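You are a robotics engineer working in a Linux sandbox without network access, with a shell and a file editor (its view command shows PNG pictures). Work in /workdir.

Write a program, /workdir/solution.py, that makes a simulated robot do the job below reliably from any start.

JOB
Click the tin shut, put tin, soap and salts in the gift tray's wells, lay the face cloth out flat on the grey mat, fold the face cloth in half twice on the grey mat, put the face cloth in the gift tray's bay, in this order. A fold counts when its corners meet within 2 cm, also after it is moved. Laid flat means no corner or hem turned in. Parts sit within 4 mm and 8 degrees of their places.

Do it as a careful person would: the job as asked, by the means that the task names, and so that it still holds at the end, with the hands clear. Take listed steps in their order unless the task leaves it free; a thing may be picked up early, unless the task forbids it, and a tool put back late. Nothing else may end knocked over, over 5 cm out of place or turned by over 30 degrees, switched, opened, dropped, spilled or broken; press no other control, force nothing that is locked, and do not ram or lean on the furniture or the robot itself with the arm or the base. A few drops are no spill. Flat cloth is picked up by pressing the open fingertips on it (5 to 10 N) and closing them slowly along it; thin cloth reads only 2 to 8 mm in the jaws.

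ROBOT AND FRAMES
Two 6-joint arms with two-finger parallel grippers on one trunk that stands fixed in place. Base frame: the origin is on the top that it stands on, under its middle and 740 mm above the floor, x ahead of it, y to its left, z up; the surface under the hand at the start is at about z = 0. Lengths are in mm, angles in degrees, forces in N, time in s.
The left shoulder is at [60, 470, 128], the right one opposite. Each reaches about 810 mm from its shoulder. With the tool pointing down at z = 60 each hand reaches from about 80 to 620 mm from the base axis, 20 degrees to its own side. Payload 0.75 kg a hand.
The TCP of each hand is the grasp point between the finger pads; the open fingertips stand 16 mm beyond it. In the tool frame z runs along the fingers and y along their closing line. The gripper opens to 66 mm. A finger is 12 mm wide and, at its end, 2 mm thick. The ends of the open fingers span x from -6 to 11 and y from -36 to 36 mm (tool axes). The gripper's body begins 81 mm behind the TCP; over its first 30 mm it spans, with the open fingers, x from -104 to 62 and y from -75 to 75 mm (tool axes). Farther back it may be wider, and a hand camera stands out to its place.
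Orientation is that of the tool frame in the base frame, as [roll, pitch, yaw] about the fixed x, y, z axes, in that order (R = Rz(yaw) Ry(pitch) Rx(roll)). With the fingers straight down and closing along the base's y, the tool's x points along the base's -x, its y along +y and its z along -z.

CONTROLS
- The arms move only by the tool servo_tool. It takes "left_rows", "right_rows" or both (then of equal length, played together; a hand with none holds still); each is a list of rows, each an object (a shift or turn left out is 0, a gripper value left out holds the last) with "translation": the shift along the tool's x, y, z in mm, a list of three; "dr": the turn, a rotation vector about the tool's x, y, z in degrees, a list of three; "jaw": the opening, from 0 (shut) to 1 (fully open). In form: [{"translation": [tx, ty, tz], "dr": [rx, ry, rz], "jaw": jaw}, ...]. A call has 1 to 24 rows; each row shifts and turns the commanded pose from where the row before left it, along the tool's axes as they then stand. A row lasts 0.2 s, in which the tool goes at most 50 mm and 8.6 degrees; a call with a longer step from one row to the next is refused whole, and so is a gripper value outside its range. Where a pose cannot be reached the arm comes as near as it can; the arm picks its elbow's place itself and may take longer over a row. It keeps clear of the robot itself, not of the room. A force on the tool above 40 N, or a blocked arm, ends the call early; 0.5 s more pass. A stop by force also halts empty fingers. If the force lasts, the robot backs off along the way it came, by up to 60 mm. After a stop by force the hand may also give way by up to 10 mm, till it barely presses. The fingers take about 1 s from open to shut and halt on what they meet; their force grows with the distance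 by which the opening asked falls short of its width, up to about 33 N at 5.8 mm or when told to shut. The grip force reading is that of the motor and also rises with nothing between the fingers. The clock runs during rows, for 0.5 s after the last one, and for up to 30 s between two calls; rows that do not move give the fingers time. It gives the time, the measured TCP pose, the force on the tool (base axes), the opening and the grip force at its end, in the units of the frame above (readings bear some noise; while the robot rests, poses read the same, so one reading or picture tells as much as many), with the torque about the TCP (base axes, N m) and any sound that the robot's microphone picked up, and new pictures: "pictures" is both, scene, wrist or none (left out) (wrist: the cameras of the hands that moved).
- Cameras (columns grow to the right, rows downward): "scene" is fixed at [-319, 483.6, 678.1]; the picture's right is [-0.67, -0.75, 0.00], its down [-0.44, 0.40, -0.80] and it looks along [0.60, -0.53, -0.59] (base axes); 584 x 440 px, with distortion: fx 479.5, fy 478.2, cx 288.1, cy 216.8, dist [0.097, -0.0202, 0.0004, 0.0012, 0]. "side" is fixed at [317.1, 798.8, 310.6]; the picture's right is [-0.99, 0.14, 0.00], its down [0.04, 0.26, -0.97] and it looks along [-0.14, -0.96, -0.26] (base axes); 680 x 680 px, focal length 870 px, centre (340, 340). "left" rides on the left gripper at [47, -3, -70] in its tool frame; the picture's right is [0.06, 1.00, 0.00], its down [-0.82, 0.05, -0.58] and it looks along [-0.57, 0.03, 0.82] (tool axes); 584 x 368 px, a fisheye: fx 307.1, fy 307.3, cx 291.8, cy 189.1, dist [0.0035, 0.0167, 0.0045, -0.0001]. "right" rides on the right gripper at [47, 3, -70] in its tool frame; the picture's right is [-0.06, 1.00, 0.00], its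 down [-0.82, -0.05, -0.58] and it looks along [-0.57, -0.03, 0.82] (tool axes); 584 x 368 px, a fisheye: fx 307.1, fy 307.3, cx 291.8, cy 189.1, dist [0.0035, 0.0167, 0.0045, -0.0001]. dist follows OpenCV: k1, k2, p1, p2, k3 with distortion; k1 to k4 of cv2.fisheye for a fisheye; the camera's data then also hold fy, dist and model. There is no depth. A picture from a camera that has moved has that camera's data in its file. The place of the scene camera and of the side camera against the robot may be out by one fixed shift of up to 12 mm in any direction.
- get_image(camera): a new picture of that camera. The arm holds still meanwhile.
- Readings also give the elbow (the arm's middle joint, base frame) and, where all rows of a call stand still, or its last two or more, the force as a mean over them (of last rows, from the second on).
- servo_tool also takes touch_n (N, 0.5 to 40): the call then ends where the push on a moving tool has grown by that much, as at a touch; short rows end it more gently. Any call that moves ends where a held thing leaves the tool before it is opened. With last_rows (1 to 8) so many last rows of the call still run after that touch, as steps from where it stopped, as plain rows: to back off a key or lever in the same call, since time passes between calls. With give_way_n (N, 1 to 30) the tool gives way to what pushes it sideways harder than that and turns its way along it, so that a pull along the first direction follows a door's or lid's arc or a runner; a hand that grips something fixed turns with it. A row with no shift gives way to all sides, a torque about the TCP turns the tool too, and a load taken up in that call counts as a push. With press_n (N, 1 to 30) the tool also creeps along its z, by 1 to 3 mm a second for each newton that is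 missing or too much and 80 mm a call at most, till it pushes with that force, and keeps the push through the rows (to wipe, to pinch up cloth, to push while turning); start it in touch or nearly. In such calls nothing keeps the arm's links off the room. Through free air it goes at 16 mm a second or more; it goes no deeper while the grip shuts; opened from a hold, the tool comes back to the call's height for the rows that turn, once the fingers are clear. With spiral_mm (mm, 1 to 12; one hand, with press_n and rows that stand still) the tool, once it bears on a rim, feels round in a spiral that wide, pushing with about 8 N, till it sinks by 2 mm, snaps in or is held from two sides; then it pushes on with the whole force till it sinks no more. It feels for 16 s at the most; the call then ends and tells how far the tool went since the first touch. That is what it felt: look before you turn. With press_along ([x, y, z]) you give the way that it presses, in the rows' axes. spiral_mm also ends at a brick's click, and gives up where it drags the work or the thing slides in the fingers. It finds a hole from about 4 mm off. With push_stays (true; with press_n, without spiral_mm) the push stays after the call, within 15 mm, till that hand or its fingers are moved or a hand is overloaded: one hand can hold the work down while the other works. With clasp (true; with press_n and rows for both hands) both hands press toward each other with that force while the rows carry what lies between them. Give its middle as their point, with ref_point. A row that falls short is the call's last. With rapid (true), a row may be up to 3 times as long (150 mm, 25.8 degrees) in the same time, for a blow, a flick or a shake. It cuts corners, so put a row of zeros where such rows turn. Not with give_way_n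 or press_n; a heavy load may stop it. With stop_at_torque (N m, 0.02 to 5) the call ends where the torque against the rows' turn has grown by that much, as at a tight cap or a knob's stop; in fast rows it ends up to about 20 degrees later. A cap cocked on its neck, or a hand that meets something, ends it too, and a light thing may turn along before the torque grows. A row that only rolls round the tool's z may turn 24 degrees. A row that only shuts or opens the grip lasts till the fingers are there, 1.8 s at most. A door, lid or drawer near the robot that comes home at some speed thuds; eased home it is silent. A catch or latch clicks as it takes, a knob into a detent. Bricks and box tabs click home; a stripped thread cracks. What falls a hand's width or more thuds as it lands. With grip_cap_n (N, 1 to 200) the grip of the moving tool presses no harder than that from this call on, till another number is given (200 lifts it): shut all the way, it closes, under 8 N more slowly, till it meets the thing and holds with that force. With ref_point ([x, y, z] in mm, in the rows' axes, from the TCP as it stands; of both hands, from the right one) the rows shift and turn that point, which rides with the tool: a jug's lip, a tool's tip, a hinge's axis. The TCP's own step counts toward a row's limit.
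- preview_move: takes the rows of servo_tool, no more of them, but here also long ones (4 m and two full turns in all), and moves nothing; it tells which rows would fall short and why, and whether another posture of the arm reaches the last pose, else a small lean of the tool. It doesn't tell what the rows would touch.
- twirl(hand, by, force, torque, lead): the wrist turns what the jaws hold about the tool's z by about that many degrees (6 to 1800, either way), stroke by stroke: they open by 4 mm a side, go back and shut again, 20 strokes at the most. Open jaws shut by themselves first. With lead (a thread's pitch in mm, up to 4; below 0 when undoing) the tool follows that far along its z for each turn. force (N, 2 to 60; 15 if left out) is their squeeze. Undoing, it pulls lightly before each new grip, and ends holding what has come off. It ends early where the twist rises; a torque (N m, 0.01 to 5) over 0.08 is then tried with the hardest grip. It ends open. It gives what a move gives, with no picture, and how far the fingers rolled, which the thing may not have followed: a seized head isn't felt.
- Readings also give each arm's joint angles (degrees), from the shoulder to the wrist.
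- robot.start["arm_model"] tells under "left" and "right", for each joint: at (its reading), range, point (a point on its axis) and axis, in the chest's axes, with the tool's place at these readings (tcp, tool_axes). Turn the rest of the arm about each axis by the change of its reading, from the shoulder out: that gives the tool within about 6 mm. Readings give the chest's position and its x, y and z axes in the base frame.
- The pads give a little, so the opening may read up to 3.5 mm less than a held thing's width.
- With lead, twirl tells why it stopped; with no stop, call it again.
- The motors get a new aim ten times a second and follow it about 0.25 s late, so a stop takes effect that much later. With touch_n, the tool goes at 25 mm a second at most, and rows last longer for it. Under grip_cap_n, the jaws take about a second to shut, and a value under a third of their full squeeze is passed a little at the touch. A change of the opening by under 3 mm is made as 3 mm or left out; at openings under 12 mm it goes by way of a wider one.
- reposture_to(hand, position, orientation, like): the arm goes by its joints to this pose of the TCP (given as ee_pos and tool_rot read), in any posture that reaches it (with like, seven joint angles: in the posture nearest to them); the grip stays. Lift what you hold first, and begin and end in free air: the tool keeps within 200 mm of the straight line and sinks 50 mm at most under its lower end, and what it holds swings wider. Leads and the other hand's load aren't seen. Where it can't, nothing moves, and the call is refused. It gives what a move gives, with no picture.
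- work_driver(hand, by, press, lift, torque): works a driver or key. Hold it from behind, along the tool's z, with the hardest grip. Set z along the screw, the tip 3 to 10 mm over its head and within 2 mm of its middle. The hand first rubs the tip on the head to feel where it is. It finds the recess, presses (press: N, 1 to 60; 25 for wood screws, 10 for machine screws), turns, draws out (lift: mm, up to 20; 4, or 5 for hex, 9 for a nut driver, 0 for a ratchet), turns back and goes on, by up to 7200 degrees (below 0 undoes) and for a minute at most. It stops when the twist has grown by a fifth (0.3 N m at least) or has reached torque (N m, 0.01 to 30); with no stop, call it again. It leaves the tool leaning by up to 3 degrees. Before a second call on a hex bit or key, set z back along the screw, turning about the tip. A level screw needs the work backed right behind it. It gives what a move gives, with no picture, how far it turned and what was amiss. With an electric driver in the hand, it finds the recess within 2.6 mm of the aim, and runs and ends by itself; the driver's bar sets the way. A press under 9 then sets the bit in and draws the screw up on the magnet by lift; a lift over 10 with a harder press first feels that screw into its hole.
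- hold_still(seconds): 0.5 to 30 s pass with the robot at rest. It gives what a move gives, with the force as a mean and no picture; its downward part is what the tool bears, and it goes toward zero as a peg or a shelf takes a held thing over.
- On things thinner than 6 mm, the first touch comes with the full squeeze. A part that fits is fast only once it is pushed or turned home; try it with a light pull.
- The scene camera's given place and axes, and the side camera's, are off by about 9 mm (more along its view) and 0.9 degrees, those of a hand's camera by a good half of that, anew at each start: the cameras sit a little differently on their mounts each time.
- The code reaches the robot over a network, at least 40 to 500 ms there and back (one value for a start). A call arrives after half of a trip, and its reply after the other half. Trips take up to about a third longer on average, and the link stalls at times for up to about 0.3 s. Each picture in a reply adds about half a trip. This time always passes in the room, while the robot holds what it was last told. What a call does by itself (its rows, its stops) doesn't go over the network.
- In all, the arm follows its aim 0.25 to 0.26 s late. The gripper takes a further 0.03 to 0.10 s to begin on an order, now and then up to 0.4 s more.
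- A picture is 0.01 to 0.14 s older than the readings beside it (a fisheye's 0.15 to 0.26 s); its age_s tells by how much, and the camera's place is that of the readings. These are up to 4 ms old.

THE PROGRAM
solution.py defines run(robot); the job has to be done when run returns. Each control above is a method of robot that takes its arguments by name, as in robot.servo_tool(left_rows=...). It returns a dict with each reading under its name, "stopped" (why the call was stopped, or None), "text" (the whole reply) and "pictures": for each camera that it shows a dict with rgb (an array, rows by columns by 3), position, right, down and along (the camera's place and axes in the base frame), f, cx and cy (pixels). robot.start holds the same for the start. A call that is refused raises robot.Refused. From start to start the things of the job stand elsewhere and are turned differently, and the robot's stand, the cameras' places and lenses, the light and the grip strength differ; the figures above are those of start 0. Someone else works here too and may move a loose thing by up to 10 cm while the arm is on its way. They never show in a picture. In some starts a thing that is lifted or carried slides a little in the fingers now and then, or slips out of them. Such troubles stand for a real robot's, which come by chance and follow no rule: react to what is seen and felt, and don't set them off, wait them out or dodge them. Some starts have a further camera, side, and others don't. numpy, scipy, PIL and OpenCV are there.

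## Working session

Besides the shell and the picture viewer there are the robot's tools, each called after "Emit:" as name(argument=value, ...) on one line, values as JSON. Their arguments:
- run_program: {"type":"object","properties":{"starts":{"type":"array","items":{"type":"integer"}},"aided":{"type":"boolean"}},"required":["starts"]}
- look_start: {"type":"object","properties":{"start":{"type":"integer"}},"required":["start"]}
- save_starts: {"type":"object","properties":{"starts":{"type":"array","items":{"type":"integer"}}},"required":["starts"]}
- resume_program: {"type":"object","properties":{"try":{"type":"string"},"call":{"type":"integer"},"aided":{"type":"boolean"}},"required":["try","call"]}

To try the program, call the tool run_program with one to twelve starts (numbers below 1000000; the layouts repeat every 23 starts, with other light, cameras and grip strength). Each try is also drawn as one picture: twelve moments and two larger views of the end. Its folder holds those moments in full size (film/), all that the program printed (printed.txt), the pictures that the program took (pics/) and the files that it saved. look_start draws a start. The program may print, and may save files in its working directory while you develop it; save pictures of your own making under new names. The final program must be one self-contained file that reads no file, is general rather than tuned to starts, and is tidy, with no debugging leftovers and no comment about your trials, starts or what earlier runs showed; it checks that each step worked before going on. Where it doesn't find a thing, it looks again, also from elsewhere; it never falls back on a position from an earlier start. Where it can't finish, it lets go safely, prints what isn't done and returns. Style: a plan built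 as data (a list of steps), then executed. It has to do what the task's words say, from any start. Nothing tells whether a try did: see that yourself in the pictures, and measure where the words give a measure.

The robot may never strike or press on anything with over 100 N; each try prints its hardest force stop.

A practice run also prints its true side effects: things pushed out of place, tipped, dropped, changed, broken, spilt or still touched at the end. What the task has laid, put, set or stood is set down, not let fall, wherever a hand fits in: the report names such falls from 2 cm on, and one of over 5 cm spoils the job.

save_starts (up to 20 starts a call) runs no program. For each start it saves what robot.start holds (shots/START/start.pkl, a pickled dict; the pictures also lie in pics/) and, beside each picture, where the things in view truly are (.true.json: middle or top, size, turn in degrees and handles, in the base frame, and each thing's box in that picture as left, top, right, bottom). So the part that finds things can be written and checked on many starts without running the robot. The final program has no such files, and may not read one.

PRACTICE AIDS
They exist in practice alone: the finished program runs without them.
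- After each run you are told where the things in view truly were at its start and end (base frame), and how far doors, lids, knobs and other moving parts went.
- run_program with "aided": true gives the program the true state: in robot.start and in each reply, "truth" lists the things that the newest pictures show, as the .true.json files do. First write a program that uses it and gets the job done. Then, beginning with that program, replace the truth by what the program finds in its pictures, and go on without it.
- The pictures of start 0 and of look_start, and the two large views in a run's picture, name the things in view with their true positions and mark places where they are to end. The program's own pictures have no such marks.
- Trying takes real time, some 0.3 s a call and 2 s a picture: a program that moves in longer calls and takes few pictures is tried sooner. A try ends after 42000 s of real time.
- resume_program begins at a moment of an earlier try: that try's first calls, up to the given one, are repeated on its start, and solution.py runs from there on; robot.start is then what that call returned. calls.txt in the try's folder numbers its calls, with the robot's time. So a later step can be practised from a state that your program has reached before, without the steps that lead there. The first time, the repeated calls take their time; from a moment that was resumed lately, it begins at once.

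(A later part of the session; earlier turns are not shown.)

```bash
cd /workdir; cat src/h_hands.py src/z_plan.py
```

```text
# ---------------------------------------------------------------- cloth moves

class Hem:
    """One hand's part in a fold. It takes the hem `inset` from a corner, one finger beyond the hem, and turns it
    over till that corner lies `bias` off the lying one. Both come with their neighbours along their hems."""

    DEPTH, GAP, DRAG, RISE, LEAN, OPEN = 46.0, 60.0, 25.0, 85.0, 45, 40.0
    FLAP, EDGE, SKIM = {1: (1.0, 19.5), 2: (0.4, 26.5)}, {1: 3.0, 2: 15.0}, 3.0

    def __init__(self, arm, corners, lying, inset, layers, bias=(0.0, 0.0), twist=0.0, length=CLOTH_SIDE):
        self.arm, self.inset, self.layers, self.bias, self.length = arm, inset, layers, bias, length
        self.corner, self.along = corners[0], unit(corners[1] - corners[0])
        self.lying, self.lying_along = lying[0], unit(lying[1] - lying[0])
        self.side = np.sign(across(self.along) @ (self.lying - self.corner))
        self.way = across(self.along) * self.side
        self.twist = twist + wrap(bearing(self.lying_along) - bearing(self.along))
        self.tilt = self.end_tilt = self.lean = 0.0
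        self.taut = None

    def upright(self):
        point = self.corner + self.along * self.inset + self.way * (self.DEPTH - self.GAP / 2)
        yaw = bearing(self.along if self.layers == 1 else -self.along)
        return stance(point, 0, self.arm.facing(point, yaw), self.along * self.tilt)

    def grip(self, height=0.0):
        """The pose for the pinch, leaning so that one finger meets the cloth as the other meets the mat."""
        back = -self.along * height * math.tan(math.radians(self.tilt))
        return swung(shifted(self.upright(), back, height), self.way * (2 + 2.5 * self.layers))

    def drawn(self, draw):
        return shifted(self.upright(), -self.way * draw, LAYER * self.layers + 6)

    def end(self):
        """Where to let go. The flap in the jaws grows with what the taut cloth lacks of its length."""
        flap = np.polyval(self.FLAP[self.layers], self.length - (self.lying - self.taut[:2]) @ self.way)
        along = heading(bearing(self.along) + self.twist)
        point = self.lying + self.bias + along * self.inset - across(along) * self.side * flap
        height = LAYER * (self.layers + 1) + self.OPEN / 2 * math.sin(math.radians(self.lean))
        return stance(point, height, self.taut[3] + self.twist, along * self.end_tilt)

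    def arc(self, tenths):
        """Poses along the way over. At the top the fingers keep out of the camera's line to the lying corner;
        then they come to lean so that the flap falls forward."""
        end, aside = self.end(), -self.along * (4 + self.end_tilt / 2) * (self.layers > 1)
        return [swung(self.taut + (end - self.taut) * (1 - math.cos(angle)) / 2
                      + np.r_[0, 0, self.RISE, 0, aside] * math.sin(angle),
                      -self.way * self.lean * np.clip(angle - math.pi / 2, 0, 1))
                for angle in np.multiply(tenths, math.pi / 10)]

    def release(self):
        """The poses by which the open fingers draw out from under the flap."""
        end = self.arc([10])[0]
        out = end - np.r_[50 * tool_frame(end)[:3, 2], 0, 0, 0]
        return [out, swung(shifted(out, up=30), self.way * self.lean)]

    def wipe(self):
        """The poses by which shut fingertips sweep over the flap, just above it, to push out what stands in a ridge."""
        along, end = heading(bearing(self.along) + self.twist), self.end()
        point = self.lying + self.bias + along * 25
        return [np.r_[point - across(along) * self.side * back, 2 * LAYER * self.layers + up, end[3:]]
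                for back, up in ((85, 35), (85, self.SKIM + 5), (80, self.SKIM), (10, self.SKIM), (10, 40))]

    def trial(self, changes):
        other = copy.copy(self)
        vars(other).update(changes)
        return other

    def first_poses(self, draw):
        return [shifted(self.drawn(draw), up=35), self.drawn(draw), self.grip(), self.grip(60)]

    def last_poses(self, draw):
        trial = self.trial({"taut": self.drawn(draw), "lying": self.lying - self.way * (draw + self.DRAG)})
        return trial.release() + trial.arc((10, 9, 8, 6, 4, 2)) + trial.wipe()[::3] * (self.layers > 1)


class Hands:
    """The ways of looking at, sliding, pinching and laying cloth."""

    VIEWS = ((470, 150, -20), (520, -150, -20), (520, 90, -20), (540, -90, -20), (540, 0, -20))

    def __init__(self, world):
        self.world, self.rig = world, world.rig
        self.left, self.right = world.arms

    def glance(self, arm, point, distance, twist, tilt, height):
        """The cloth in two pictures from one pose, the fingers open and shut, each filling in the other."""
        self.world.park(self.left if arm is self.right else self.right)
        camera = self.world.look(arm, point, distance, twist, tilt, 25)
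        if camera is None:
            return None
        self.rig.stay([arm], 6, jaw=0, pictures="wrist")
        shut = self.world.camera(arm)
        darker = cv2.GaussianBlur(brightness(camera.rgb) - brightness(shut.rgb), (0, 0), 1.5) > 30
        hidden = ndimage.binary_dilation(ndimage.binary_opening(darker, iterations=2), iterations=4)
        shut.rgb = np.where(hidden[..., None], camera.rgb, shut.rgb)
        return ClothView(shut, height)

    def view(self, arm, point, height=CLOTH_HEIGHT, scale=1.0):
        """The most complete view that can be had of the cloth near a point; None if it does not show."""
        best = None
        for distance, twist, tilt in self.VIEWS:
            view = self.glance(arm, point, distance * scale, twist, tilt, height)
            if view is None or view.area < 3000:
                if best is None and view is not None:
                    return None
                continue
            print("   view", view.middle, "area %.2f" % (view.area / CLOTH_SIDE ** 2), "open %.2f" % view.open.mean())  # DEBUG
            best = view if best is None or view.open.mean() > best.open.mean() else best
            if view.whole:
                break
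            point = view.middle
        return best

    def fits(self, arm, pose):
        return self.world.headroom(pose) > 6 and self.world.can_stand(arm, pose, 20)

    def leaned(self, arm, pose, axis=None, most=45):
        """The pose with the least added lean that suits the arm, along `axis` if given; None if there is none."""
        ways = [heading(arm.outward(pose) + more) for more in (0, 45, -45, 90, -90, 135, -135, 180)]
        for lean in range(0, most + 1, 3):
            for way in (ways if axis is None else [axis, -axis])[:None if lean else 1]:
                candidate = pose + np.r_[0, 0, 0, 0, way * lean]
                if self.fits(arm, candidate):
                    return candidate
        return None

    def reach(self, arm, pose, axis=None):
        found = self.leaned(arm, pose, axis)
        if found is None:
            print("! unreachable", arm.side, pose)  # DEBUG
            raise Trouble("the face cloth is out of the " + arm.side + " hand's reach")
        return found

    def come_down(self, poses, gap, height):
        """Bring the fingertips from above to `height` over their poses."""
        if len(poses) == 1:
            self.world.park(self.left if self.right in poses else self.right)
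        return all(self.world.travel(arm, self.reach(arm, shifted(pose, up=60)), jaw=gap, rest=0)
                   for arm, pose in sorted(poses.items(), key=lambda item: item[0] is self.left)) and all(
            self.rig.move({arm: [shifted(pose, up=up)] for arm, pose in poses.items()}, speed=70, rest=0)
            for up in (height + 8, height))

    def rise(self, arms, jaw=None):
        self.rig.move({arm: [self.leaned(arm, shifted(arm.goal, up=50)) if self.fits(arm, arm.goal)
                             else shifted(arm.goal, up=50)] for arm in arms}, speed=120, rest=0, jaw=jaw)

    def slide(self, strokes, force=4.0, height=9):
        """Press shut fingertips on the cloth and draw it along; `strokes` gives each arm's line of points."""
        for apart in (8, 16, 24, 32):
            paths = {}
            for arm, points in strokes.items():
                side = 1 if arm is self.right else -1
                poses = [stance(point, 0, 90 * side, (-6, apart * side)) if len(strokes) > 1
                         else stance(point, 0, arm.outward(np.mean(points, 0))) for point in points]
                paths[arm] = np.array([self.reach(arm, pose) for pose in poses])
            if len(paths) == 1 or min(room_between(*poses) for poses in zip(*paths.values())) > 15:
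                break
        else:
            raise Trouble("the hands have no room side by side")
        if self.come_down({arm: path[0] for arm, path in paths.items()}, 0, height):
            run = np.r_[0, np.cumsum(np.max([norm(np.diff(path[:, :2], axis=0)) for path in paths.values()], 0) + 1)]
            marks = np.r_[np.linspace(0, run[-1], int(np.clip(run[-1] / 18, 3, 16)) + 1)[1:], run[-1]]
            self.rig.play({arm: [None] * 7 + [shifted(np.array([np.interp(mark, run, values) for values in path.T]),
                                                      up=height) for mark in marks]
                           for arm, path in paths.items()}, press_n=force)
        self.rise(strokes)

    def pinch(self, grips, height, force, gap):
        """Press the open fingertips down from `height` over their poses and close them slowly."""
        down = np.mean([-tool_frame(pose)[2, :3] for pose in grips.values()], 0)
        if all(self.rig.move({arm: [shifted(pose, up=up)] for arm, pose in grips.items()}, speed=70, rest=0)
               for up in (height + 9, height)):
            for still in (7, 3, 3):
                if self.rig.stay(grips, still + 4, press_n=force, press_along=unit(down).tolist(),
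                                 jaw={arm: min(arm.gap, gap) * np.r_[np.ones(still), 2 / 3, 1 / 3, 0] for arm in grips}):
                    break
        if not self.holds(grips):
            raise Trouble("the face cloth was not caught")

    def holds(self, arms):
        return all(2.5 < arm.gap < 30 and arm.grip > 2 for arm in arms)

    def carry(self, paths, speed, **options):
        if not (self.rig.move(paths, speed=speed, **options) and self.holds(paths)):
            raise Trouble("the face cloth slipped from the fingers")

    def suit(self, hems, options, poses):
        """Give each hem one of the earliest options whose poses suit its arm and keep the hands apart."""
        fitting = []
        for hem in hems:
            trials = ((rank, option, poses(hem.trial(option))) for rank, option in enumerate(options))
            fitting.append(list(islice((trial for trial in trials if all(self.fits(hem.arm, pose) for pose in trial[2])), 6)))
        for choice in sorted(product(*fitting), key=lambda choice: sum(rank ** 2 for rank, _, _ in choice)):
            if len(hems) == 1 or min(map(room_between, choice[0][2], choice[1][2])) > 35:
                for hem, (_, option, _) in zip(hems, choice):
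                    vars(hem).update(option)
                return True
        return False

    def lay_out_moves(self, hems, draw):
        """Tilt the hands as little, and lean them at the end as far, as may be; the draw, cut short if need be."""
        starts = [{"tilt": tilt} for tilt in sorted(range(-36, 37, 4), key=abs)]
        ends = [{"lean": lean, "end_tilt": tilt}
                for lean in range(Hem.LEAN, -1, -5) for tilt in sorted(range(-24, 25, 4), key=abs)]
        for draw in np.r_[np.arange(draw, 10, -12), 10]:
            if (self.suit(hems, starts, lambda hem: hem.first_poses(draw))
                    and self.suit(hems, ends, lambda hem: hem.last_poses(draw))):
                return draw
        raise Trouble("there is no room to fold the face cloth")

    def close_view(self, arm, height):
        """The cloth in the newest picture, from close by; what is dark beyond and between the fingertips is shadow."""
        camera = self.world.camera(arm)
        tips = camera.pixels(carry(arm.true_tool(), TIP + np.outer([-1, 1], [0, arm.gap / 2, 0])))
        rows, columns = np.indices(camera.rgb.shape[:2])
        between = np.abs(columns - tips[:, 0].mean()) < np.ptp(tips[:, 0]) / 2 - 15
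        return ClothView(camera, height, between | (rows < tips[:, 1].min() - 20))

    def sight_corner(self, hem, corner, legs):
        found = self.close_view(hem.arm, Hem.EDGE[hem.layers]).corner_near(corner, legs)
        print("!  corner", None if found is None else (found - corner).round(1))  # DEBUG
        return found

    def aim(self, hems):
        """From the top of the arc, see where the lying corners are; a cloth that has swung round lands askew."""
        seen = [self.sight_corner(hem, hem.lying, (hem.lying_along * 90, -hem.way * 70)) for hem in hems]
        if all(corner is not None for corner in seen):
            swing = (seen[0] - hems[0].lying - seen[-1] + hems[-1].lying) @ hems[0].way
            for hem in hems:
                hem.bias = hem.bias - hems[0].along * 0.36 * np.clip(swing, -14, 14)
        for hem, corner in zip(hems, seen):
            hem.lying = hem.lying if corner is None else corner

    def turn_over(self, hems, draw):
        """Pinch the hems, draw the cloth taut, carry them over onto the lying corners and let the flaps fall."""
        rig, arms, thickness = self.rig, [hem.arm for hem in hems], LAYER * hems[0].layers
        draw = self.lay_out_moves(hems, draw)
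        print("!  plan", round(draw), [(h.tilt, h.lean, h.end_tilt) for h in hems], uv(self, hems[0].way, hems[0].lying))  # DEBUG
        if self.left not in arms:
            self.world.park(self.left)
        for hem in hems[::-1]:
            self.world.travel(hem.arm, hem.grip(60), jaw=Hem.GAP, rest=0)
        rig.move({hem.arm: [hem.grip(45)] for hem in hems}, speed=70, rest=2, pictures="wrist")
        for hem in hems:
            hem.corner = self.sight_corner(hem, hem.corner, (hem.along * 90, hem.way * 60))
            if hem.corner is None:
                raise Trouble("the face cloth is not where it was")
        self.pinch({hem.arm: hem.grip() for hem in hems}, thickness + 3, 6, Hem.GAP)
        print("!  took", [arm.gap for arm in arms], [(hem.arm.pose() - hem.grip())[:3].round() for hem in hems], uv(self, hems[0].way, hems[0].lying))  # DEBUG
        slid = np.mean([(hem.arm.pose() - hem.grip())[:2] @ hem.along for hem in hems])
        for hem in hems:
            hem.inset += slid
        self.carry({hem.arm: [hem.drawn(3), hem.drawn(draw)] for hem in hems}, 70)
        for hem in hems:
            hem.taut = np.r_[hem.arm.pose()[:3], hem.arm.goal[3:]]
            hem.lying = hem.lying - hem.way * (draw + Hem.DRAG)
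        print("!  taut", [hem.taut[:3].round(1) for hem in hems], uv(self, hems[0].way, hems[0].lying))  # DEBUG
        self.carry({hem.arm: hem.arc(range(1, 6)) for hem in hems}, 90, rest=2, pictures="wrist")
        self.aim(hems)
        print("!  apex", ["%.1f" % (hem.length - (hem.lying - hem.taut[:2]) @ hem.way) for hem in hems], uv(self, hems[0].way, hems[0].lying))  # DEBUG
        self.carry({hem.arm: hem.arc(range(6, 10)) for hem in hems}, 80, rest=0)
        self.carry({hem.arm: hem.arc([10]) for hem in hems}, 60)
        print("!  down", [(arm.pose() - arm.goal)[:3].round() for arm in arms], uv(self, hems[0].way, hems[0].lying))  # DEBUG
        rig.stay(arms, 3, jaw=Hem.OPEN)
        print("!  open", uv(self, hems[0].way, hems[0].lying))  # DEBUG
        rig.move({hem.arm: hem.release() for hem in hems}, speed=70, rest=2, pictures="wrist")
        print("!  done", uv(self, hems[0].way, hems[0].lying), tell(self, hems[0].way))  # DEBUG

    def wipe(self, hem):
        poses = hem.wipe()
        self.rig.go(hem.arm, *poses[:2], speed=80, jaw=0)
        self.rig.go(hem.arm, *poses[2:4], speed=50)
        self.rig.go(hem.arm, poses[4], speed=80, rest=4, jaw=FULL_GAP, pictures="wrist")
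        print("!  wiped", uv(self, hem.way, hem.lying), tell(self, hem.way))  # DEBUG


# ---------------------------------------------------------------- the plan

Step = namedtuple("Step", "name action mend", defaults=[None])
MOST_MENDS = 4


def plan(world):
    """The steps in their order. After a trouble, a step's `mend` tells which action to go on from."""
    packer = Packer(world)
    folder = Folder(world, packer)
    return [
        Step("find the gift tray and the grey mat", world.survey),
        Step("click the tin shut", packer.shut_tin),
        Step("put the tin in its well", partial(packer.fill_well, SHUT_TIN)),
        Step("put the soap in its well", partial(packer.fill_well, SOAP)),
        Step("put the salts in their well", partial(packer.fill_well, SALTS)),
        Step("make room on the mat", folder.make_room),
        Step("lay the face cloth out flat", folder.lay_flat, folder.next_action),
        Step("fold the face cloth in half", folder.fold_once, folder.next_action),
        Step("fold the face cloth in half again", folder.fold_twice, folder.next_action),
        Step("put the face cloth in the bay", folder.pack, folder.next_action),
        Step("have the gift tray where it stood", folder.put_tray_back),
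        Step("have the face cloth still folded", folder.inspect),
    ]


def clear_hands(world):
    """Set down whatever is held, let go, and take both hands up and away."""
    rig = world.rig
    for arm in world.arms:
        if arm.gap > 2 and arm.grip > 2:
            rig.go(arm, shifted(arm.goal, up=min(8 - arm.goal[2], 0)), touch_n=12)
            rig.stay([arm], 3, jaw=min(arm.gap + 30, FULL_GAP))
        if arm.goal[2] < 90:
            rig.go(arm, world.within_reach(arm, shifted(arm.goal, up=95 - arm.goal[2])), speed=100)
    for arm in world.arms[::-1]:
        world.travel(arm, world.rest_pose(arm))


def run(robot):
    world = World(Rig(robot))
    steps = plan(world)
    index, mends, troubled = 0, 0, False
    while index < len(steps):
        try:
            if troubled:
                index = [step.action for step in steps].index(steps[index].mend())
            steps[index].action()
            index, troubled = index + 1, False
        except (Trouble, robot.Refused) as trouble:
            print("! could not " + steps[index].name + ":", trouble)
            clear_hands(world)
            mends, troubled = mends + 1, True
            if steps[index].mend is None or mends > MOST_MENDS:
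                print("! not done:", "; ".join(step.name for step in steps[index:]))
                return
    clear_hands(world)
```

```bash
cd /workdir; sed -n 68,100p src/g_packer.py; cat src/a_base.py
```

```text
        """Look over the tray, from further places if need be, till all these parts have shown well."""
        scores = dict.fromkeys(parts, 0.55)
        for distance, twist, tilt in self.VIEWS:
            if self.world.look(self.arm, carry(self.world.tray, raised(BAY_CENTRE, 0)), distance, twist, tilt):
                camera = self.picture(search=True)
                for part in {*self.places, *parts} - self.seated if self.tray_seen else ():
                    least = scores.get(part, 0.8)
                    scores[part] = self.spot(part, camera, least=min(least, 0.85)) or least
                if min(scores.values()) >= 0.8:
                    return
        missing = [part.name for part in parts if scores[part] == 0.55]
        if missing:
            raise Trouble(" and ".join(missing) + " could not be found")

    def in_jaws(self, part, local):
        """Where the newest picture shows the held part in the tool's frame, or None."""
        camera = Camera(self.rig.reply["pictures"][self.arm.side])
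        camera.place = self.arm.mount
        seen, score = PartView(part, camera).near(local, rises=True)
        print("   in jaws", "%.2f" % score, seen[:3, 3] - local[:3, 3], self.arm.gap)  # DEBUG
        return seen if score > 0.5 and self.arm.gap > part.width - 6 else None

    # ------------------------------------------------------------ planning

    def finger_room(self, part, pose, opening):
        """How far the opened fingers stay from the other parts and from the tray's walls."""
        fingers = pose[:2] + np.outer([-1, 1], across(heading(pose[3]))) * (opening / 2 + 3)
        room = [norm(fingers - place[:2, 3]).min() - other.radius - 6 - 0.3 * (place[2, 3] + other.height - pose[2])
                for other, place in self.places.items()
                if other is not part and place[2, 3] + other.height > pose[2] - 3
                and norm(place[:2, 3] - pose[:2]) > 15]
        if pose[2] < TRAY_TOP + 1.5:
            local = carry(inverse(self.world.tray), raised(fingers, 0))
"""Pack the gift tray: shut the tin, fill the wells, then lay out, fold and pack the face cloth.

Both arms are first calibrated on the tray and the mat, as their own cameras see them. The left hand
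handles the small parts. The cloth is rubbed flat, folded by turning its hems over, and carried by its
four corners.
"""

import copy
import math
from collections import namedtuple
from functools import partial
from itertools import islice, product

import cv2
import numpy as np
from scipy import ndimage
from scipy.optimize import least_squares
from scipy.spatial.transform import Rotation


class Trouble(Exception):
    """A step that could not be done."""


# ---------------------------------------------------------------- geometry

def turn(vector):
    """Rotation matrix of a rotation vector in degrees."""
    return cv2.Rodrigues(np.radians(np.asarray(vector, float)))[0]


def turn_of(matrix):
    return np.degrees(Rotation.from_matrix(matrix).as_rotvec())


def frame(position, rotation=None):
    matrix = np.eye(4)
    matrix[:3, 3] = position
    if rotation is not None:
        matrix[:3, :3] = rotation
    return matrix


def flat_frame(x, y, yaw, z=0.0):
    return frame([x, y, z], turn([0, 0, yaw]))


def nudge(step):
    """The frame of a shift and a rotation vector, six numbers."""
    return frame(step[:3], turn(step[3:]))


def inverse(matrix):
    return frame(-matrix[:3, :3].T @ matrix[:3, 3], matrix[:3, :3].T)


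def carry(matrix, points):
    return np.asarray(points, float) @ matrix[:3, :3].T + matrix[:3, 3]


def raised(points, z):
    points = np.asarray(points, float)[..., :2]
    return np.concatenate([points, np.full(points.shape[:-1] + (1,), float(z))], -1)


def norm(vector):
    return np.linalg.norm(vector, axis=-1)


def unit(vector):
    vector = np.asarray(vector, float)
    return vector / (norm(vector)[..., None] + 1e-12)


def bearing(vector):
    return math.degrees(math.atan2(vector[1], vector[0]))


def heading(angle):
    return np.array([math.cos(math.radians(angle)), math.sin(math.radians(angle))])


def across(vector):
    """The vector turned left by a right angle."""
    vector = np.asarray(vector, float)
    return np.stack([-vector[..., 1], vector[..., 0]], -1)


def wrap(angle, period=360.0):
    return (angle + period / 2) % period - period / 2


def distance_to_leg(point, start, end):
    way = end - start
    return norm(start + way * np.clip((point - start) @ way / (way @ way + 1e-9), 0, 1) - point)


def outside_box(points, centre, size):
    """How far points lie outside a box; below 0 inside it."""
    return (np.abs(points[..., :2] - np.asarray(centre)) - np.asarray(size) / 2).max(-1)


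# ---------------------------------------------------------------- cameras

class Camera:
    """A picture with its lens; `place` takes camera axes to the base frame."""

    def __init__(self, picture):
        axes = np.array([picture["right"], picture["down"], picture["along"]], float).T
        self.rgb = np.asarray(picture["rgb"])
        self.place = frame(picture["position"], Rotation.from_matrix(axes).as_matrix())
        self.focal = np.array([picture["f"], picture.get("fy", picture["f"])], float)
        self.centre = np.array([picture["cx"], picture["cy"]], float)
        self.dist = np.array(picture.get("dist", np.zeros(5)), float)
        self.fisheye = picture.get("model") == "fisheye"

    def _stretch(self, angle):
        k, square = self.dist, angle * angle
        return 1 + square * (k[0] + square * (k[1] + square * (k[2] + square * k[3])))

    def project(self, local):
        """Pixels of points given in camera axes."""
        if self.fisheye:
            radius = np.hypot(local[..., 0], local[..., 1]) + 1e-9
            angle = np.arctan2(radius, local[..., 2])
            flat = local[..., :2] * (angle * self._stretch(angle) / radius)[..., None]
        else:
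            k, depth = self.dist, np.maximum(local[..., 2], 1e-3)
            x, y = local[..., 0] / depth, local[..., 1] / depth
            square = np.minimum(x * x + y * y, 2.0)
            gain = 1 + square * (k[0] + square * (k[1] + square * k[4]))
            flat = np.stack([x * gain + 2 * k[2] * x * y + k[3] * (square + 2 * x * x),
                             y * gain + k[2] * (square + 2 * y * y) + 2 * k[3] * x * y], -1)
        return flat * self.focal + self.centre

    def pixels(self, points):
        return self.project(carry(inverse(self.place), points))

    def rays(self, pixels):
        """Unit rays of pixels, in camera axes."""
        pixels = np.asarray(pixels, float)
        flat = (pixels - self.centre) / self.focal
        if self.fisheye:
            radius = norm(flat) + 1e-9
            angle = radius
            for _ in range(8):
                angle = radius / self._stretch(angle)
            return np.concatenate([flat * (np.sin(angle) / radius)[..., None], np.cos(angle)[..., None]], -1)
        rays = raised(flat, 1)
        for _ in range(6):
            rays[..., :2] += (pixels - self.project(rays)) / self.focal
        return unit(rays)

    def on_plane(self, pixels, z):
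        """Where the pixels' rays meet the level plane at height z."""
        rays = self.rays(pixels) @ self.place[:3, :3].T
        return self.place[:3, 3] + rays * ((z - self.place[2, 3]) / np.minimum(rays[..., 2], -1e-3))[..., None]


# ---------------------------------------------------------------- arms

DOWN = np.diag([-1.0, 1.0, -1.0])
TIP = np.array([3.5, 0.0, 15.5])
FULL_GAP = 66.0
JOINTS = [0, 1, 3, 4, 5, 6]
JOINT_LAG = np.array([0.1, 0.52, 0.35, 0.07, 0.1, 0.06])


def stance(point, z, yaw, lean=(0.0, 0.0)):
    """A hand's pose: the point between the fingertips, the way its camera faces, and
    the level vector (degrees) by which the fingers point away from straight down."""
    return np.array([point[0], point[1], z, yaw, lean[0], lean[1]], float)


def tool_frame(pose):
    rotation = turn([pose[5], -pose[4], 0]) @ turn([0, 0, pose[3]]) @ DOWN
    return frame(pose[:3] - rotation @ TIP, rotation)


def stance_of(tool, near):
    """The pose of a tool frame, with the equivalent of its yaw that is nearest to `near`."""
    fingers = tool[:3, 2]
    lean = unit(fingers[:2]) * math.degrees(math.atan2(norm(fingers[:2]), -fingers[2]))
    upright = turn([lean[1], -lean[0], 0]).T @ tool[:3, :3]
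    tip = carry(tool, TIP)
    return stance(tip, tip[2], near + wrap(bearing(-upright[:, 0]) - near), lean)


def swung(pose, lean):
    """The pose with the fingers swung about their tips by a further lean."""
    rotation = turn([lean[1], -lean[0], 0]) @ tool_frame(pose)[:3, :3]
    return stance_of(frame(pose[:3] - rotation @ TIP, rotation), pose[3])


def shifted(pose, shift=(0.0, 0.0), up=0.0):
    return pose + np.array([shift[0], shift[1], up, 0, 0, 0])


class Arm:
    """One arm's kinematics, its readings and the joint offsets found by calibration."""

    def __init__(self, side, start):
        model = start["arm_model"][side]
        chest = frame(start["chest position"], np.array(start["chest axes"], float).T)
        self.side = side
        self.zero = np.array(model["at"], float)[JOINTS]
        self.limits = np.array(model["range"], float)[JOINTS]
        self.points = carry(chest, np.array(model["point"])[JOINTS])
        self.axes = unit(np.array(model["axis"], float)[JOINTS]) @ chest[:3, :3].T
        self.home = chest @ frame(model["tcp"], Rotation.from_matrix(np.array(model["tool_axes"]).T).as_matrix())
        self.base = self.points[0, :2]
        self.span = norm(self.points[2] - self.points[1]) + norm(self.points[4] - self.points[2])
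        self.hand_length = norm(self.home[:3, 3] - self.points[4])
        self.offsets = np.zeros(6)
        self.update(start)
        self.given_mount = inverse(self.read) @ Camera(start["pictures"][side]).place
        self.mount = self.given_mount
        self.goal = self.pose()
        self.aimed, self.drift = self.joints, np.zeros(6)

    def update(self, reply):
        side = self.side
        rotation = Rotation.from_euler("xyz", reply[side + "_tool_rot"], degrees=True).as_matrix()
        self.read = frame(reply[side + "_ee_pos"], rotation)
        self.joints = np.array(reply[side + "_joint angles"], float)[JOINTS]
        self.force = np.array(reply[side + "_ft_force"], float)
        self.gap = float(reply[side + "_finger_gap"])
        self.grip = float(reply[side + "_grasp_force"])

    def chain(self, joints):
        """The tool's frame and each joint's axis and point at these joint angles."""
        moved, axes, points = np.eye(4), [], []
        for axis, point, angle in zip(self.axes, self.points, joints - self.zero):
            axes.append(moved[:3, :3] @ axis)
            points.append(carry(moved, point))
            rotation = turn(axis * angle)
            moved = moved @ frame(point - rotation @ point, rotation)
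        return moved @ self.home, np.array(axes), np.array(points)

    def tool(self, joints):
        return self.chain(joints)[0]

    def solve(self, target, joints):
        """Joint angles for a tool frame, starting from `joints`, and the miss in mm."""
        for _ in range(40):
            now, axes, points = self.chain(joints)
            miss = np.r_[target[:3, 3] - now[:3, 3], 200 * np.radians(turn_of(target[:3, :3] @ now[:3, :3].T))]
            if norm(miss) < 0.02:
                break
            slope = np.r_[np.cross(axes, now[:3, 3] - points).T, 200 * axes.T]
            step = np.degrees(np.linalg.solve(slope.T @ slope + 25 * np.eye(6), slope.T @ miss))
            joints = np.clip(joints + step * min(1.0, 20 / np.abs(step).max()), *self.limits.T)
        return joints, norm(miss)

    def correction(self, joints, offsets=None):
        """Takes a frame on the hand from where it is read to where it truly is."""
        offsets = self.offsets if offsets is None else offsets
        return self.tool(joints + offsets) @ inverse(self.tool(joints))

    def true_tool(self):
        return self.correction(self.joints) @ self.read

    def outward(self, point):
        """Bearing of a point from the arm's base."""
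        return bearing(np.asarray(point[:2]) - self.base)

    def facing(self, point, yaw, period=360.0):
        """The equivalent of `yaw` that turns the wrist least at that point."""
        ahead = self.outward(point)
        return ahead + wrap(yaw - ahead, period)

    def pose(self):
        tool = self.true_tool()
        return stance_of(tool, self.outward(carry(tool, TIP)))

    def posture(self, pose):
        """Joint angles for a pose, elbow up and wrist unflipped, and the miss in mm."""
        joints = self.zero.copy()
        swing = self.outward(pose) - self.outward(self.home[:3, 3])
        joints[0] += swing * self.axes[0, 2]
        joints[5] += (pose[3] - swing - bearing(-self.home[:3, 0])) * self.axes[5, 2]
        return self.solve(tool_frame(pose), np.clip(joints, *self.limits.T))

    def reaches(self, pose):
        """Whether the pose is within reach, with room at the joints' ends."""
        wrist = carry(tool_frame(pose), [0, 0, -self.hand_length])
        if norm(wrist - self.points[1]) > self.span - 12 or abs(pose[3] - self.outward(pose)) > 175:
            return False
        joints, miss = self.posture(pose)
        room = np.minimum(joints - self.limits[:, 0], self.limits[:, 1] - joints)
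        return bool(miss < 0.5 and room.min() > 6 and joints[4] > 12)
```

```bash
cd /workdir; cat src/b_rig.py src/f_parts_view.py; cat dev/e28.py; cat dev/t48.py; cat dev/t60.py
```

```text
# ---------------------------------------------------------------- motion

class Rig:
    """Both arms, moved along paths of true poses."""

    def __init__(self, robot):
        self.robot = robot
        self.left, self.right = Arm("left", robot.start), Arm("right", robot.start)
        self.reply = robot.start
        self.snaps = 0

    def call(self, name, **arguments):
        self.reply = getattr(self.robot, name)(**arguments)
        for arm in (self.left, self.right):
            arm.update(self.reply)
        self.snaps += any("snap" in line or "click" in line
                          for line in self.reply["text"].splitlines() if line.startswith("heard"))
        return self.reply

    def move(self, paths, speed=160.0, rest=1, jaw=None, **options):
        """Play `paths` (arm: list of poses, of equal length) together; True if not stopped."""
        tracks = {arm: [] for arm in paths}
        last = {arm: arm.goal for arm in paths}
        for poses in zip(*paths.values()):
            steps = [pose - last[arm] for arm, pose in zip(paths, poses)]
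            count = max(1, *(math.ceil(max(norm(step[:3]) / (0.2 * speed), norm(step[3:]) / 7.0) - 1e-6)
                             for step in steps))
            for arm, step in zip(paths, steps):
                tracks[arm] += [last[arm] + step * (k + 1) / count for k in range(count)]
                last[arm] = tracks[arm][-1]
        return self.play({arm: track + track[-1:] * rest for arm, track in tracks.items()}, jaw, **options)

    def go(self, arm, *poses, **options):
        return self.move({arm: poses}, **options)

    def lower(self, arm, pose, heights, **options):
        """Come down on a pose by steps; each step mends what the joints' friction left of the last."""
        return all(self.go(arm, shifted(pose, up=height), speed=60, **options) for height in heights)

    def stay(self, arms, count=1, jaw=None, **options):
        """Rows that stand still: to work the jaws, to press, or for a picture."""
        return self.play({arm: [None] * count for arm in arms}, jaw, **options)

    def play(self, tracks, jaw=None, pictures=None, **options):
        length = len(next(iter(tracks.values())))
        for first in range(0, length, 24):
            arguments = dict(options)
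            if pictures and first + 24 >= length:
                arguments["pictures"] = pictures
            for arm, track in tracks.items():
                gaps = jaw.get(arm) if isinstance(jaw, dict) else jaw
                gaps = list(gaps) if np.ndim(gaps) else [gaps]
                gaps = (gaps + gaps[-1:] * length)[first:first + 24]
                arguments[arm.side + "_rows"] = self.rows(arm, track[first:first + 24], gaps)
            reply = self.call("servo_tool", **arguments)
            stopped = reply["stopped"] or ("out of reach" in reply["text"]
                                           and any(norm((arm.pose() - arm.goal)[:3]) > 15 for arm in tracks))
            if stopped or "press_n" in options:
                for arm in tracks:
                    arm.goal = arm.pose()
            if stopped:
                return False
        return True

    @staticmethod
    def rows(arm, track, gaps):
        """Rows that take the arm through true poses (None stands still), leading each joint by its lag."""
        joints, _ = arm.solve(arm.read, arm.joints)
        joints = joints - 0.4 * np.clip(joints - arm.aimed, -0.2, 0.2)
        rows, command = [], arm.tool(joints + arm.drift * JOINT_LAG)
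        for pose, gap in zip(track, gaps):
            shift = spin = np.zeros(3)
            if pose is not None:
                wanted = arm.solve(tool_frame(pose), joints + arm.offsets)[0] - arm.offsets
                arm.drift = np.clip(arm.drift + (wanted - joints) / 0.12, -1, 1)
                joints, arm.aimed, arm.goal = wanted, wanted, pose
                step = inverse(command) @ arm.tool(joints + arm.drift * JOINT_LAG)
                shift, spin = (part * min(1.0, most / (norm(part) + 1e-9))
                               for part, most in ((step[:3, 3], 49.5), (turn_of(step[:3, :3]), 8.5)))
                command = command @ nudge(np.r_[shift, spin])
            rows.append({"translation": shift.tolist(), "dr": spin.tolist()})
            if gap is not None:
                rows[-1]["jaw"] = float(np.clip(gap / FULL_GAP, 0, 1))
        return rows


# ---------------------------------------------------------------- tin, lid, soap and salts in pictures

def tints(rgb, blur=0.9):
    """Redness, blueness and brightness (logarithmic) against the wood in the picture."""
    red, green, blue = np.moveaxis(np.log(cv2.GaussianBlur(rgb.astype(np.float32), (0, 0), blur) + 8), -1, 0)
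    channels = np.array([red - green, blue - green, green])
    wood = (channels[1] < -0.17) & (channels[0] > 0.05) & (green > 4.2)
    return channels - (np.median(channels[:, wood], 1) if wood.sum() > 500 else np.array([0.18, -0.35, 5.2]))[:, None, None]


def ramp(values, low, high):
    return np.clip((values - low) / (high - low), 0, 1)


def is_teal(rgb):
    red, _, _ = tints(rgb)
    return ramp(-red, 0.1, 0.8)


def is_yellow(rgb):
    """In glare, yellow and wood look nearly alike; there the brighter passes for yellow, with less weight."""
    red, blue, light = tints(rgb)
    yellow = ramp(-red - 0.25 * blue - 0.7 * np.maximum(blue, 0), 0.02, 0.14)
    yellow *= ramp(red, -0.45, -0.3) * ramp(light, -0.9, -0.6)
    red, green, _ = np.moveaxis(cv2.GaussianBlur(rgb.astype(np.float32), (0, 0), 0.9) + 1, -1, 0)
    glare = ramp(green / red, 0.95, 0.975) * ramp(green, 225, 235)
    return np.maximum(yellow * (1 - 0.35 * glare), 0.65 * glare)


def is_scrub(rgb):
    red, blue, _ = tints(rgb)
    light = cv2.medianBlur(tints(rgb)[2].astype(np.float32), 5)
    return ramp(blue, 0.02, 0.26) * ramp(light, -0.15, 0.02) * ramp(-red, -0.15, -0.05) * ramp(red, -0.45, -0.3)


def is_lilac(rgb):
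    red, blue, light = tints(rgb)
    return ramp(blue, 0.04, 0.38) * ramp(red, -0.19, -0.13) * ramp(-red, -0.2, -0.1) * ramp(light, -1.2, -0.9)


def cylinder(radius, bottom, top, taper=0.0):
    return np.vstack([raised(ring_edge((0, 0), r, r / 8), z) for r, z in ((radius - taper, bottom), (radius, top))])


def rounded_box(size, radius):
    ways = unit(np.array([way for way in np.ndindex(5, 5, 5) if max(way) == 4 or min(way) == 0]) - 2.0)
    inner = np.asarray(size) / 2 - radius
    corners = np.vstack([ways[(ways * signs >= 0).all(1)] * radius + inner * signs
                         for signs in 2 * np.array(list(np.ndindex(2, 2, 2))) - 1])
    return corners + [0, 0, size[2] / 2]


class Part:
    """A small thing of one colour. Its frame stands on the middle of its foot; the jaws take it across x."""

    def __init__(self, name, size, grip_height, solid, colour, cap=None):
        self.name, self.grip_height, self.solid, self.colour, self.cap = name, grip_height, solid, colour, cap
        self.width, self.length, self.height = size
        self.round = self.width == self.length
        self.radius = self.width / 2 if self.round else math.hypot(self.width, self.length) / 2
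        self.bulk = cylinder(self.radius, 0, self.height) if self.round else solid

    def sunk(self, depth):
        """What shows of the part when it stands in a well."""
        part = copy.copy(self)
        part.solid = np.maximum(self.solid, [-np.inf, -np.inf, depth])
        return part


class PartView:
    """One part's colour in one picture. Fits come with a score from 0 to 1."""

    def __init__(self, part, camera):
        self.part, self.camera = part, camera
        signal = part.colour(camera.rgb).astype(np.float32)
        self.mask = signal > 0.5
        self.falling = cv2.GaussianBlur(-60 * signal, (0, 0), 0.8)
        self.clear = clear_mask(camera.rgb, 2, self.mask)

    def uncapped(self, place):
        return np.True_ if self.part.cap is None else ~cover(self.camera, carry(place, self.part.cap))

    def rim(self, place):
        """Points of the solid on its outline in the picture, with the outward normals there."""
        pixels = self.camera.pixels(carry(place, self.part.solid))
        order = cv2.convexHull(pixels.astype(np.float32), returnPoints=False)[:, 0]
        order = np.r_[order, order[0]]
        sides = np.diff(pixels[order], axis=0)
        along = np.r_[0, np.cumsum(norm(sides))]
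        marks = (np.arange(90) + 0.5) * along[-1] / 90
        points = np.stack([np.interp(marks, along, values) for values in self.part.solid[order].T], -1)
        return points, -across(unit(sides))[np.searchsorted(along, marks) - 1]

    def score(self, place):
        inside, uncapped = cover(self.camera, carry(place, self.part.solid)), self.uncapped(place)
        clear = self.clear & uncapped
        around = ndimage.binary_dilation(inside, iterations=max(3, round(0.12 * math.sqrt(inside.sum())))) & ~inside
        if (inside & clear).sum() < 0.2 * max((inside & uncapped).sum(), 300) or not (around & clear).any():
            return 0.0
        return float(self.mask[inside & clear].mean() - self.mask[around & clear].mean())

    def refine(self, place, rises=False, reach=24):
        """Slide and turn the part on its foot, and raise it if allowed, till its outline fits."""
        slack = np.array([30, 30, 0.01 if self.part.round else 30, 30 if rises else 0.01])
        values = np.zeros(4)

        def pixels(points, values):
            return self.camera.pixels(carry(place @ flat_frame(*values), points))

        for span in [span for span in (24, 12, 8, 5, 3, 2) if span <= reach]:
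            points, normals = self.rim(place @ flat_frame(*values))
            found, weights = feel_edges(self.falling, self.clear & self.uncapped(place @ flat_frame(*values)),
                                        pixels(points, values), normals, span)
            values = least_squares(lambda v: np.r_[weights * ((pixels(points, v) - found) * normals).sum(1), v / slack],
                                   values, loss="cauchy", f_scale=span / 4, max_nfev=12).x
        place = place @ flat_frame(*values)
        return place, self.score(place)

    def near(self, place, rises=False):
        return max((self.refine(place, rises, reach) for reach in (8, 24)), key=lambda fit: fit[1])

    def search(self, ground):
        """The best fit anywhere; `ground` gives the height to stand on at a point, or None."""
        labels, _ = ndimage.label(ndimage.binary_opening(self.mask & self.clear, np.ones((3, 3))))
        fits = [(None, 0.0)]
        for label in np.argsort(-np.bincount(labels.ravel())[1:])[:10]:
            pixels, z = np.argwhere(labels == label + 1)[:, ::-1], BAY_FLOOR
            for _ in range(2):
                if z is not None:
                    points = self.camera.on_plane(pixels, z + self.part.solid[:, 2].mean())[:, :2]
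                    z = ground(points.mean(0))
            if z is None:
                continue
            _, (first, second), angle = cv2.minAreaRect(points.astype(np.float32))
            place = flat_frame(*points.mean(0), angle + 90 * (first > second), z)
            if 0.2 < len(pixels) / max(cover(self.camera, carry(place, self.part.solid)).sum(), 100) < 1.8:
                fits.append(self.near(place))
        return max(fits, key=lambda fit: fit[1])


LID = Part("the lid", (52, 52, 12.5), 1.8, cylinder(25.3, 0, 12.3, 0.8), is_teal)
TIN = Part("the open tin", (50, 50, 34), 16, cylinder(23.5, 33, 33.1), is_scrub)
SHUT_TIN = Part("the tin", (52, 52, 38.5), 17, cylinder(25.3, 26.2, 38.5, 0.8), is_teal)
SOAP = Part("the soap", (40, 60, 28), 14, rounded_box((40, 60, 28), 4), is_yellow)
SALTS = Part("the salts", (25, 25, 62), 25, cylinder(12.5, 0, 52), is_lilac, cylinder(12.5, 51, 63))
WELLS = {SHUT_TIN: (TIN_WELL, 12.0), SOAP: (SOAP_WELL, 10.0), SALTS: (SALTS_WELL, 18.0)}

_plan=plan
def plan(W):
    steps=_plan(W); F=steps[6].action.__self__; n=variant(); print('! V',n,*VARY(n)); out=[]
    for k,name in ((6,'lay_flat'),(7,'fold_once'),(8,'fold_twice'),(9,'pack')):
        def wrapped(k=k,f=getattr(F,name)):
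            snap(F,str(k)); print('! step',f.__name__[:3],'%.0f'%W.rig.reply['time_s']) if k==6 else 0; f()
        setattr(F,name,wrapped); steps[k]=steps[k]._replace(action=wrapped)
    return steps
VARY=lambda n:()
ECHO=0
import sys,re,glob,numpy as np
np.set_printoptions(suppress=True,linewidth=200,precision=1)
def q(l): return np.array([[int(x) for x in m] for m in re.findall(r'(-?\d+),(-?\d+),(-?\d+)',l)[:4]],float)
def four(l):
    m=re.search(r'<4:(\d+) al\[(.*?)\] ac\[(.*?)\] z\[(.*?)\]',l)
    return None if not m else (int(m[1]),np.array([m[k].split() for k in(2,3,4)],float).T)
f=lambda v:' '.join('%3.0f'%x for x in np.ravel(v))
def desc(Q): return '%s |%s |%s'%(f((Q[0]-Q[1])[:2]),f((Q[2]-Q[3])[:2]),f((Q[:2].mean(0)-Q[2:].mean(0))[:2]))
import os; TAGS=os.environ.get('T','bay').split(',')
print('start variant         | fold1 R(s,x) L(s,x) | max c0-c1 | c2-c3 | mov-lie  z0 || bay max ...'); R=[]
for run in sys.argv[1:]:
  for d in sorted(glob.glob('/workdir/runs/%03d_*'%int(run)),key=lambda d:int(d.split('start')[1])):
    T=[l[1:].strip() for l in open(d+'/trace.txt') if l.startswith('!')]; g=lambda t:[l for l in T if l.startswith(t)]
    row='%3s %-16s'%(d.split('start')[1],' '.join(g('V')[0].split()[2:]) if g('V') else '')
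    D=[l for l in g('done') if not four(l)]
    if D: Q=q(D[-1]); a,b=Q[1]-Q[0],Q[2]-Q[3]; row+='|'+f([a[1],a[0],b[1],b[0]])
    else: row+='|'+' '*15
    for tag in (g('wiped') or g('done'),*(g(t) for t in TAGS)):
        if tag and four(tag[-1]): m,Q=four(tag[-1]); row+=' ||%3d: %s z%2d'%(m,desc(Q),Q[0,2])
    print(row,*g('trouble'),*g('could'))
# fold 2: pinch mode and result
exec(open('/workdir/dev/rp.py').read())
nums=lambda s:[float(x) for x in re.findall(r'-?\d+\.?\d*',s.replace('np.float64',''))]
X=[]
for run in sys.argv[1:]:
  for d in sorted(glob.glob('/workdir/runs/%03d_*'%int(run)),key=lambda d:int(d.split('start')[1])):
    M=marks(d); I=[k for k,m in enumerate(M) if m[0]=='plan']
    if len(I)<2: continue
    S={}
    for m in M[I[1]:]: S.setdefault(m[0],m)
    if 'wiped' not in S or S['plan'][3] is None: continue
    C,w,o=S['plan'][3]; A=np.array([w,-across(w)]).T; T=lambda t:np.c_[S[t][3][0][:,:2]@A,S[t][3][0][:,2]]
    P=T('plan')
    if not(P[0,0]<P[2,0]-100 and P[1,0]<P[3,0]-100): continue
    pl=nums(S['plan'][2].split(']')[0]); tk=nums(S['took'][2].split('])]')[0]); ta=np.array(nums(S['taut'][2].split('])]')[0]))[:2]@A+[pl[0],0]
    K=T('took'); W=T('wiped')
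    X.append([int(run),int(d.split('start')[1]),*(ta-P[0,:2]),*(P[1]-P[0])[:2],tk[0],tk[3],*(K[0]-P[0])[:2],K[0,2],*(K[1]-P[1])[:2],K[1,2],pl[0],pl[2],pl[3],*(W[0]-W[1]+P[0]-P[1])[:1],(W[0]-W[1]-P[0]+P[1])[1],*(W[:2,:2].mean(0)-W[2:,:2].mean(0)),W[0,2]])
X=np.array(X); N='run start dep ins d1al d1ac gap z c0al c0ac c0z c1al c1ac c1z draw lean etilt split dac p t z0'.split()
print(' '.join('%5s'%n for n in N))
for r in X[np.argsort(X[:,11]-X[:,8])]: print(' '.join('%5.0f'%x for x in r))
print(' '.join('%5.1f'%x for x in X.mean(0)));print(' '.join('%5.1f'%x for x in X.std(0)))
np.save('/workdir/tmp/f3.npy',X)
```

```bash
cd /workdir; grep -n -E "felt|down \[|in jaws|sits|again" runs/066_start199/trace.txt | head -40; echo; for d in runs/06[1456]_*; do echo -n "$d: "; grep -E "^ +(felt|down) " $d/trace.txt 2>/dev/null | tail -2 | tr '\n' ' ' | tr -s ' '; echo; done
```

```text
58:   in jaws 0.98 [ 1.3  0.1 -2.2] 50.7
60:   in jaws 0.98 [ 0.1 -0.1 -0. ] 50.7
64:   in jaws 0.98 [ 0.  -0.1 -0.1] 50.7
69:   felt [-0.9 -1.8 -3.7 -0.3 -0.   0.1] [ 2.6 -7.4  0.2]
71:   down [-1.2  1.2 -7.3 -0.1 -0.1  0.2] [ 2.1 -5.5  2. ]
89:   in jaws 0.98 [-1.2  0.  -1.7] 49.5
91:   in jaws 0.98 [ 0.  -0.  -0.1] 49.5
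97:   felt [-1.4 -0.7 -6.2 -0.1 -0.2  0.2] [ 1.9 -7.5 -1.9]
99:   down [ -0.6  -0.3 -11.6  -0.1   0.   -0.3] [ 0.1 -1.   2.6]
104:!  sits the tin 0.98 [-0.9 -0.5  1.1] -0.0
115:   in jaws 0.97 [-0.3  0.1  0.3] 39.4
117:   in jaws 0.97 [ 0.2 -0.   0. ] 39.4
123:   felt [-0.  -0.5 -6.5 -0.2 -0.2  0.3] [ 3.3 -7.4 -1.4]
125:   down [ 0.1 -0.9 -8.6  0.1  0.1 -0.2] [ 1.1 -0.7  2.5]
130:!  sits the soap 0.97 [-0.7  0.7  1.8] 0.2
141:   in jaws 0.95 [ 0.5  0.1 -3. ] 23.8
143:   in jaws 0.96 [ 0.  -0.1  2. ] 23.8
149:   felt [ 1.9 -3.  -2.7 -0.3  0.4 -0.6] [ 4.8 -6.8  1.5]
151:   down [ -1.3   0.2 -12.4   0.3   0.1  -0.2] [-5.4  6.5 20.4]
153:   in jaws 0.16 [-1.7  0.5  0.4] 23.8
155:! again the salts
177:   in jaws 0.57 [ 11.    0.3 -15. ] 0.0
180:! again the salts
212:   in jaws 0.63 [  0.7  -0.9 -10.5] 0.0
215:! again the salts
247:   in jaws 0.57 [-4.4  1.6  5.1] 0.0
250:! again the salts
282:   in jaws 0.66 [-0.2  1.6 -3.5] 0.0
285:! again the salts
317:   in jaws 0.65 [ 0.8 -1.1 -6.9] 0.0
320:! again the salts
324:! not done: put the salts in their well; make room on the mat; lay the face cloth out flat; fold the face cloth in half; fold the face cloth in half again; put the face cloth in the bay; have the gift tray where it stood; have the face cloth still folded

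runs/061_start115: 
runs/061_start116: 
runs/061_start117: 
runs/061_start118: 
runs/061_start119: 
runs/061_start120: 
runs/061_start121: 
runs/061_start122: 
runs/061_start124: 
runs/061_start125: 
runs/061_start126: 
runs/061_start127: 
runs/064_start138: 
runs/064_start140: 
runs/064_start141: 
runs/064_start142: 
runs/064_start144: 
runs/064_start145: 
runs/064_start147: 
runs/064_start148: 
runs/064_start149: 
runs/064_start150: 
runs/064_start151: 
runs/064_start154: 
runs/065_start161:  felt [-0.2 -0.2 -5.5 -0.3 -0.2 -0. ] [ 1.9 -4.5 -1.1] down [ -0.5 -0.7 -17.8 -0.3 -0.1 -0.3] [ 0.2 0.9 10.8] 
runs/065_start163:  felt [ 1.2 -0.7 -3.1 -0.2 0.3 -0.1] [ 5.5 -4.2 -0.7] down [ -0. 0.1 -10.6 0.3 -0. 0.1] [-1.7 0.9 7.6] 
runs/065_start164:  felt [-0.8 -0.6 -7.4 -0.3 -0.3 0.1] [ 6.4 -8.6 -1.5] down [ -0.3 -0.1 -16. 0.1 0. -0.3] [0.6 0.2 2.6] 
runs/065_start165:  felt [-0.4 -0.9 -6.4 -0.2 -0.2 0. ] [ 5.2 -6.3 -0.5] down [ -0. -0.7 -16.9 0. 0.1 -0. ] [ 0.7 -0.7 2.6] 
runs/065_start166:  felt [-0.7 -0.5 -4.1 -0. -0.2 0. ] [ 3.5 -6.4 -0.1] down [ 0.3 -0.2 -18.2 0.2 0.1 -0.1] [ 0.7 -1.4 3.6] 
runs/065_start167:  felt [-0.1 -0.2 -5.2 0.1 -0.3 -0.2] [ 2. -7.6 -0.4] down [ 1.7 0.4 -17.7 0.1 0.2 -0.2] [ 0.3 -1.6 3.6] 
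runs/065_start169:  felt [-0.4 -0.2 -6.9 -0.1 0.1 -0.2] [ 4.1 -6.2 -1.3] down [ 0.8 0. -17.4 -0.2 -0.2 0.2] [ 0.8 -0.2 3.8] 
runs/065_start171:  felt [-0.2 -0.3 -3.8 -0. 0.1 -0.2] [ 7.2 -5. -0.4] down [ 0.9 -0.5 -17.2 0. 0.1 -0.1] [ 1.8 -1.1 4.5] 
runs/065_start174:  felt [ 1. -0.3 -3.3 0.2 0.1 -0.3] [ 5.6 -4.2 0.5] down [ 0.3 0.3 -19.1 -0.1 -0.1 -0. ] [2.2 0.4 3.6] 
runs/065_start175:  felt [-0.3 0.1 -5.8 -0. -0.2 0.2] [ 3.9 -6.9 -1.3] down [ -0.3 -0.2 -16.7 0.1 -0. -0.3] [ 1.2 -0.6 2.8] 
runs/065_start178:  felt [ 0.3 0.2 -6. 0.1 -0. 0.1] [ 2.3 -8.8 -0.4] down [ 0.2 -0.5 -16.4 0.2 -0. -0. ] [ 0.6 -2.5 3.2] 
runs/065_start180:  felt [-0. 0.3 -4.3 0.4 -0.1 -0.5] [-0.3 -5.4 0.7] down [ 0.3 0.1 -17.9 0.1 0.1 0.2] [1.4 0.4 6.6] 
runs/066_start163:  felt [-0.5 -0.1 -3.6 0. -0. 0.3] [ 4.5 -2. 0. ] down [ -0.1 0. -18.1 0.1 0.1 -0.1] [ 1. -0.8 2.5] 
runs/066_start185:  felt [-0.5 -1.4 -4.3 0.1 0.1 -0.2] [ 2.7 -5.9 -0.3] down [ -0.8 0.7 -18.5 0.1 -0. -0.1] [ 0.6 -1.4 3. ] 
runs/066_start189:  felt [-0.5 0.1 -4.7 0.5 0.2 -0.2] [ 2.7 -6.6 0.2] down [ -0.2 -0. -17.4 -0.1 0.3 -0.2] [ 2.2 -3.2 3.3] 
runs/066_start190:  felt [-0.6 0.2 -6.2 0.3 0. 0.2] [ 2.6 -7.9 -1.4] down [ -0.1 -0.4 -17.2 -0.1 0. -0.1] [ 0.6 -1.6 2.7] 
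runs/066_start191:  felt [ 0.4 1.4 -6.7 0.2 0. 0.3] [ 3.5 -9.2 -1.8] down [ 0.8 -0.8 -15.8 0.2 0.2 -0.5] [-0.3 -0.8 2.9] 
runs/066_start192:  felt [-0.6 -0.5 -7. 0.1 -0. 0.2] [ 4.9 -6.5 -1.8] down [ -0.2 0.2 -17.3 0.1 0.1 -0.1] [ 0.8 -0.5 2.9] 
runs/066_start194:  felt [-1. -0.6 -5.5 -0.1 0.1 0. ] [ 6.8 -5. -1.4] down [ -0.2 -0.5 -17.9 -0.1 0.1 -0. ] [-0.3 -0.7 3.1] 
runs/066_start195:  felt [ 0.8 -0.3 -3.8 -0.3 0. 0. ] [ 3.9 -3.7 -1.2] down [ 0.1 -0.7 -18.7 -0.1 0.1 -0.2] [ 1.2 -1.7 2.9] 
runs/066_start197:  felt [-0.4 0.8 -5.5 -0.1 -0.2 -0.1] [ 5.4 -4.9 -0.7] down [ -0.2 0.3 -16.4 0.2 0.6 -0.2] [ 4.5 -1.1 3.6] 
runs/066_start199:  felt [ 1.9 -3. -2.7 -0.3 0.4 -0.6] [ 4.8 -6.8 1.5] down [ -1.3 0.2 -12.4 0.3 0.1 -0.2] [-5.4 6.5 20.4] 
runs/066_start200:  felt [-0.8 -1.7 -4.6 0. 0.2 -0.1] [ 3.8 -5.4 -1.2] down [ -0.7 -0. -18.2 0.1 0.2 -0.1] [0.4 0.2 2.8] 
runs/066_start202:  felt [ 0.3 -1.2 -3.9 -0.1 0.1 -0.2] [ 3.3 -6.7 -0.9] down [ 0.4 -0.5 -18.9 -0.1 -0.1 -0.1] [-0.5 0. 3.5] 
```

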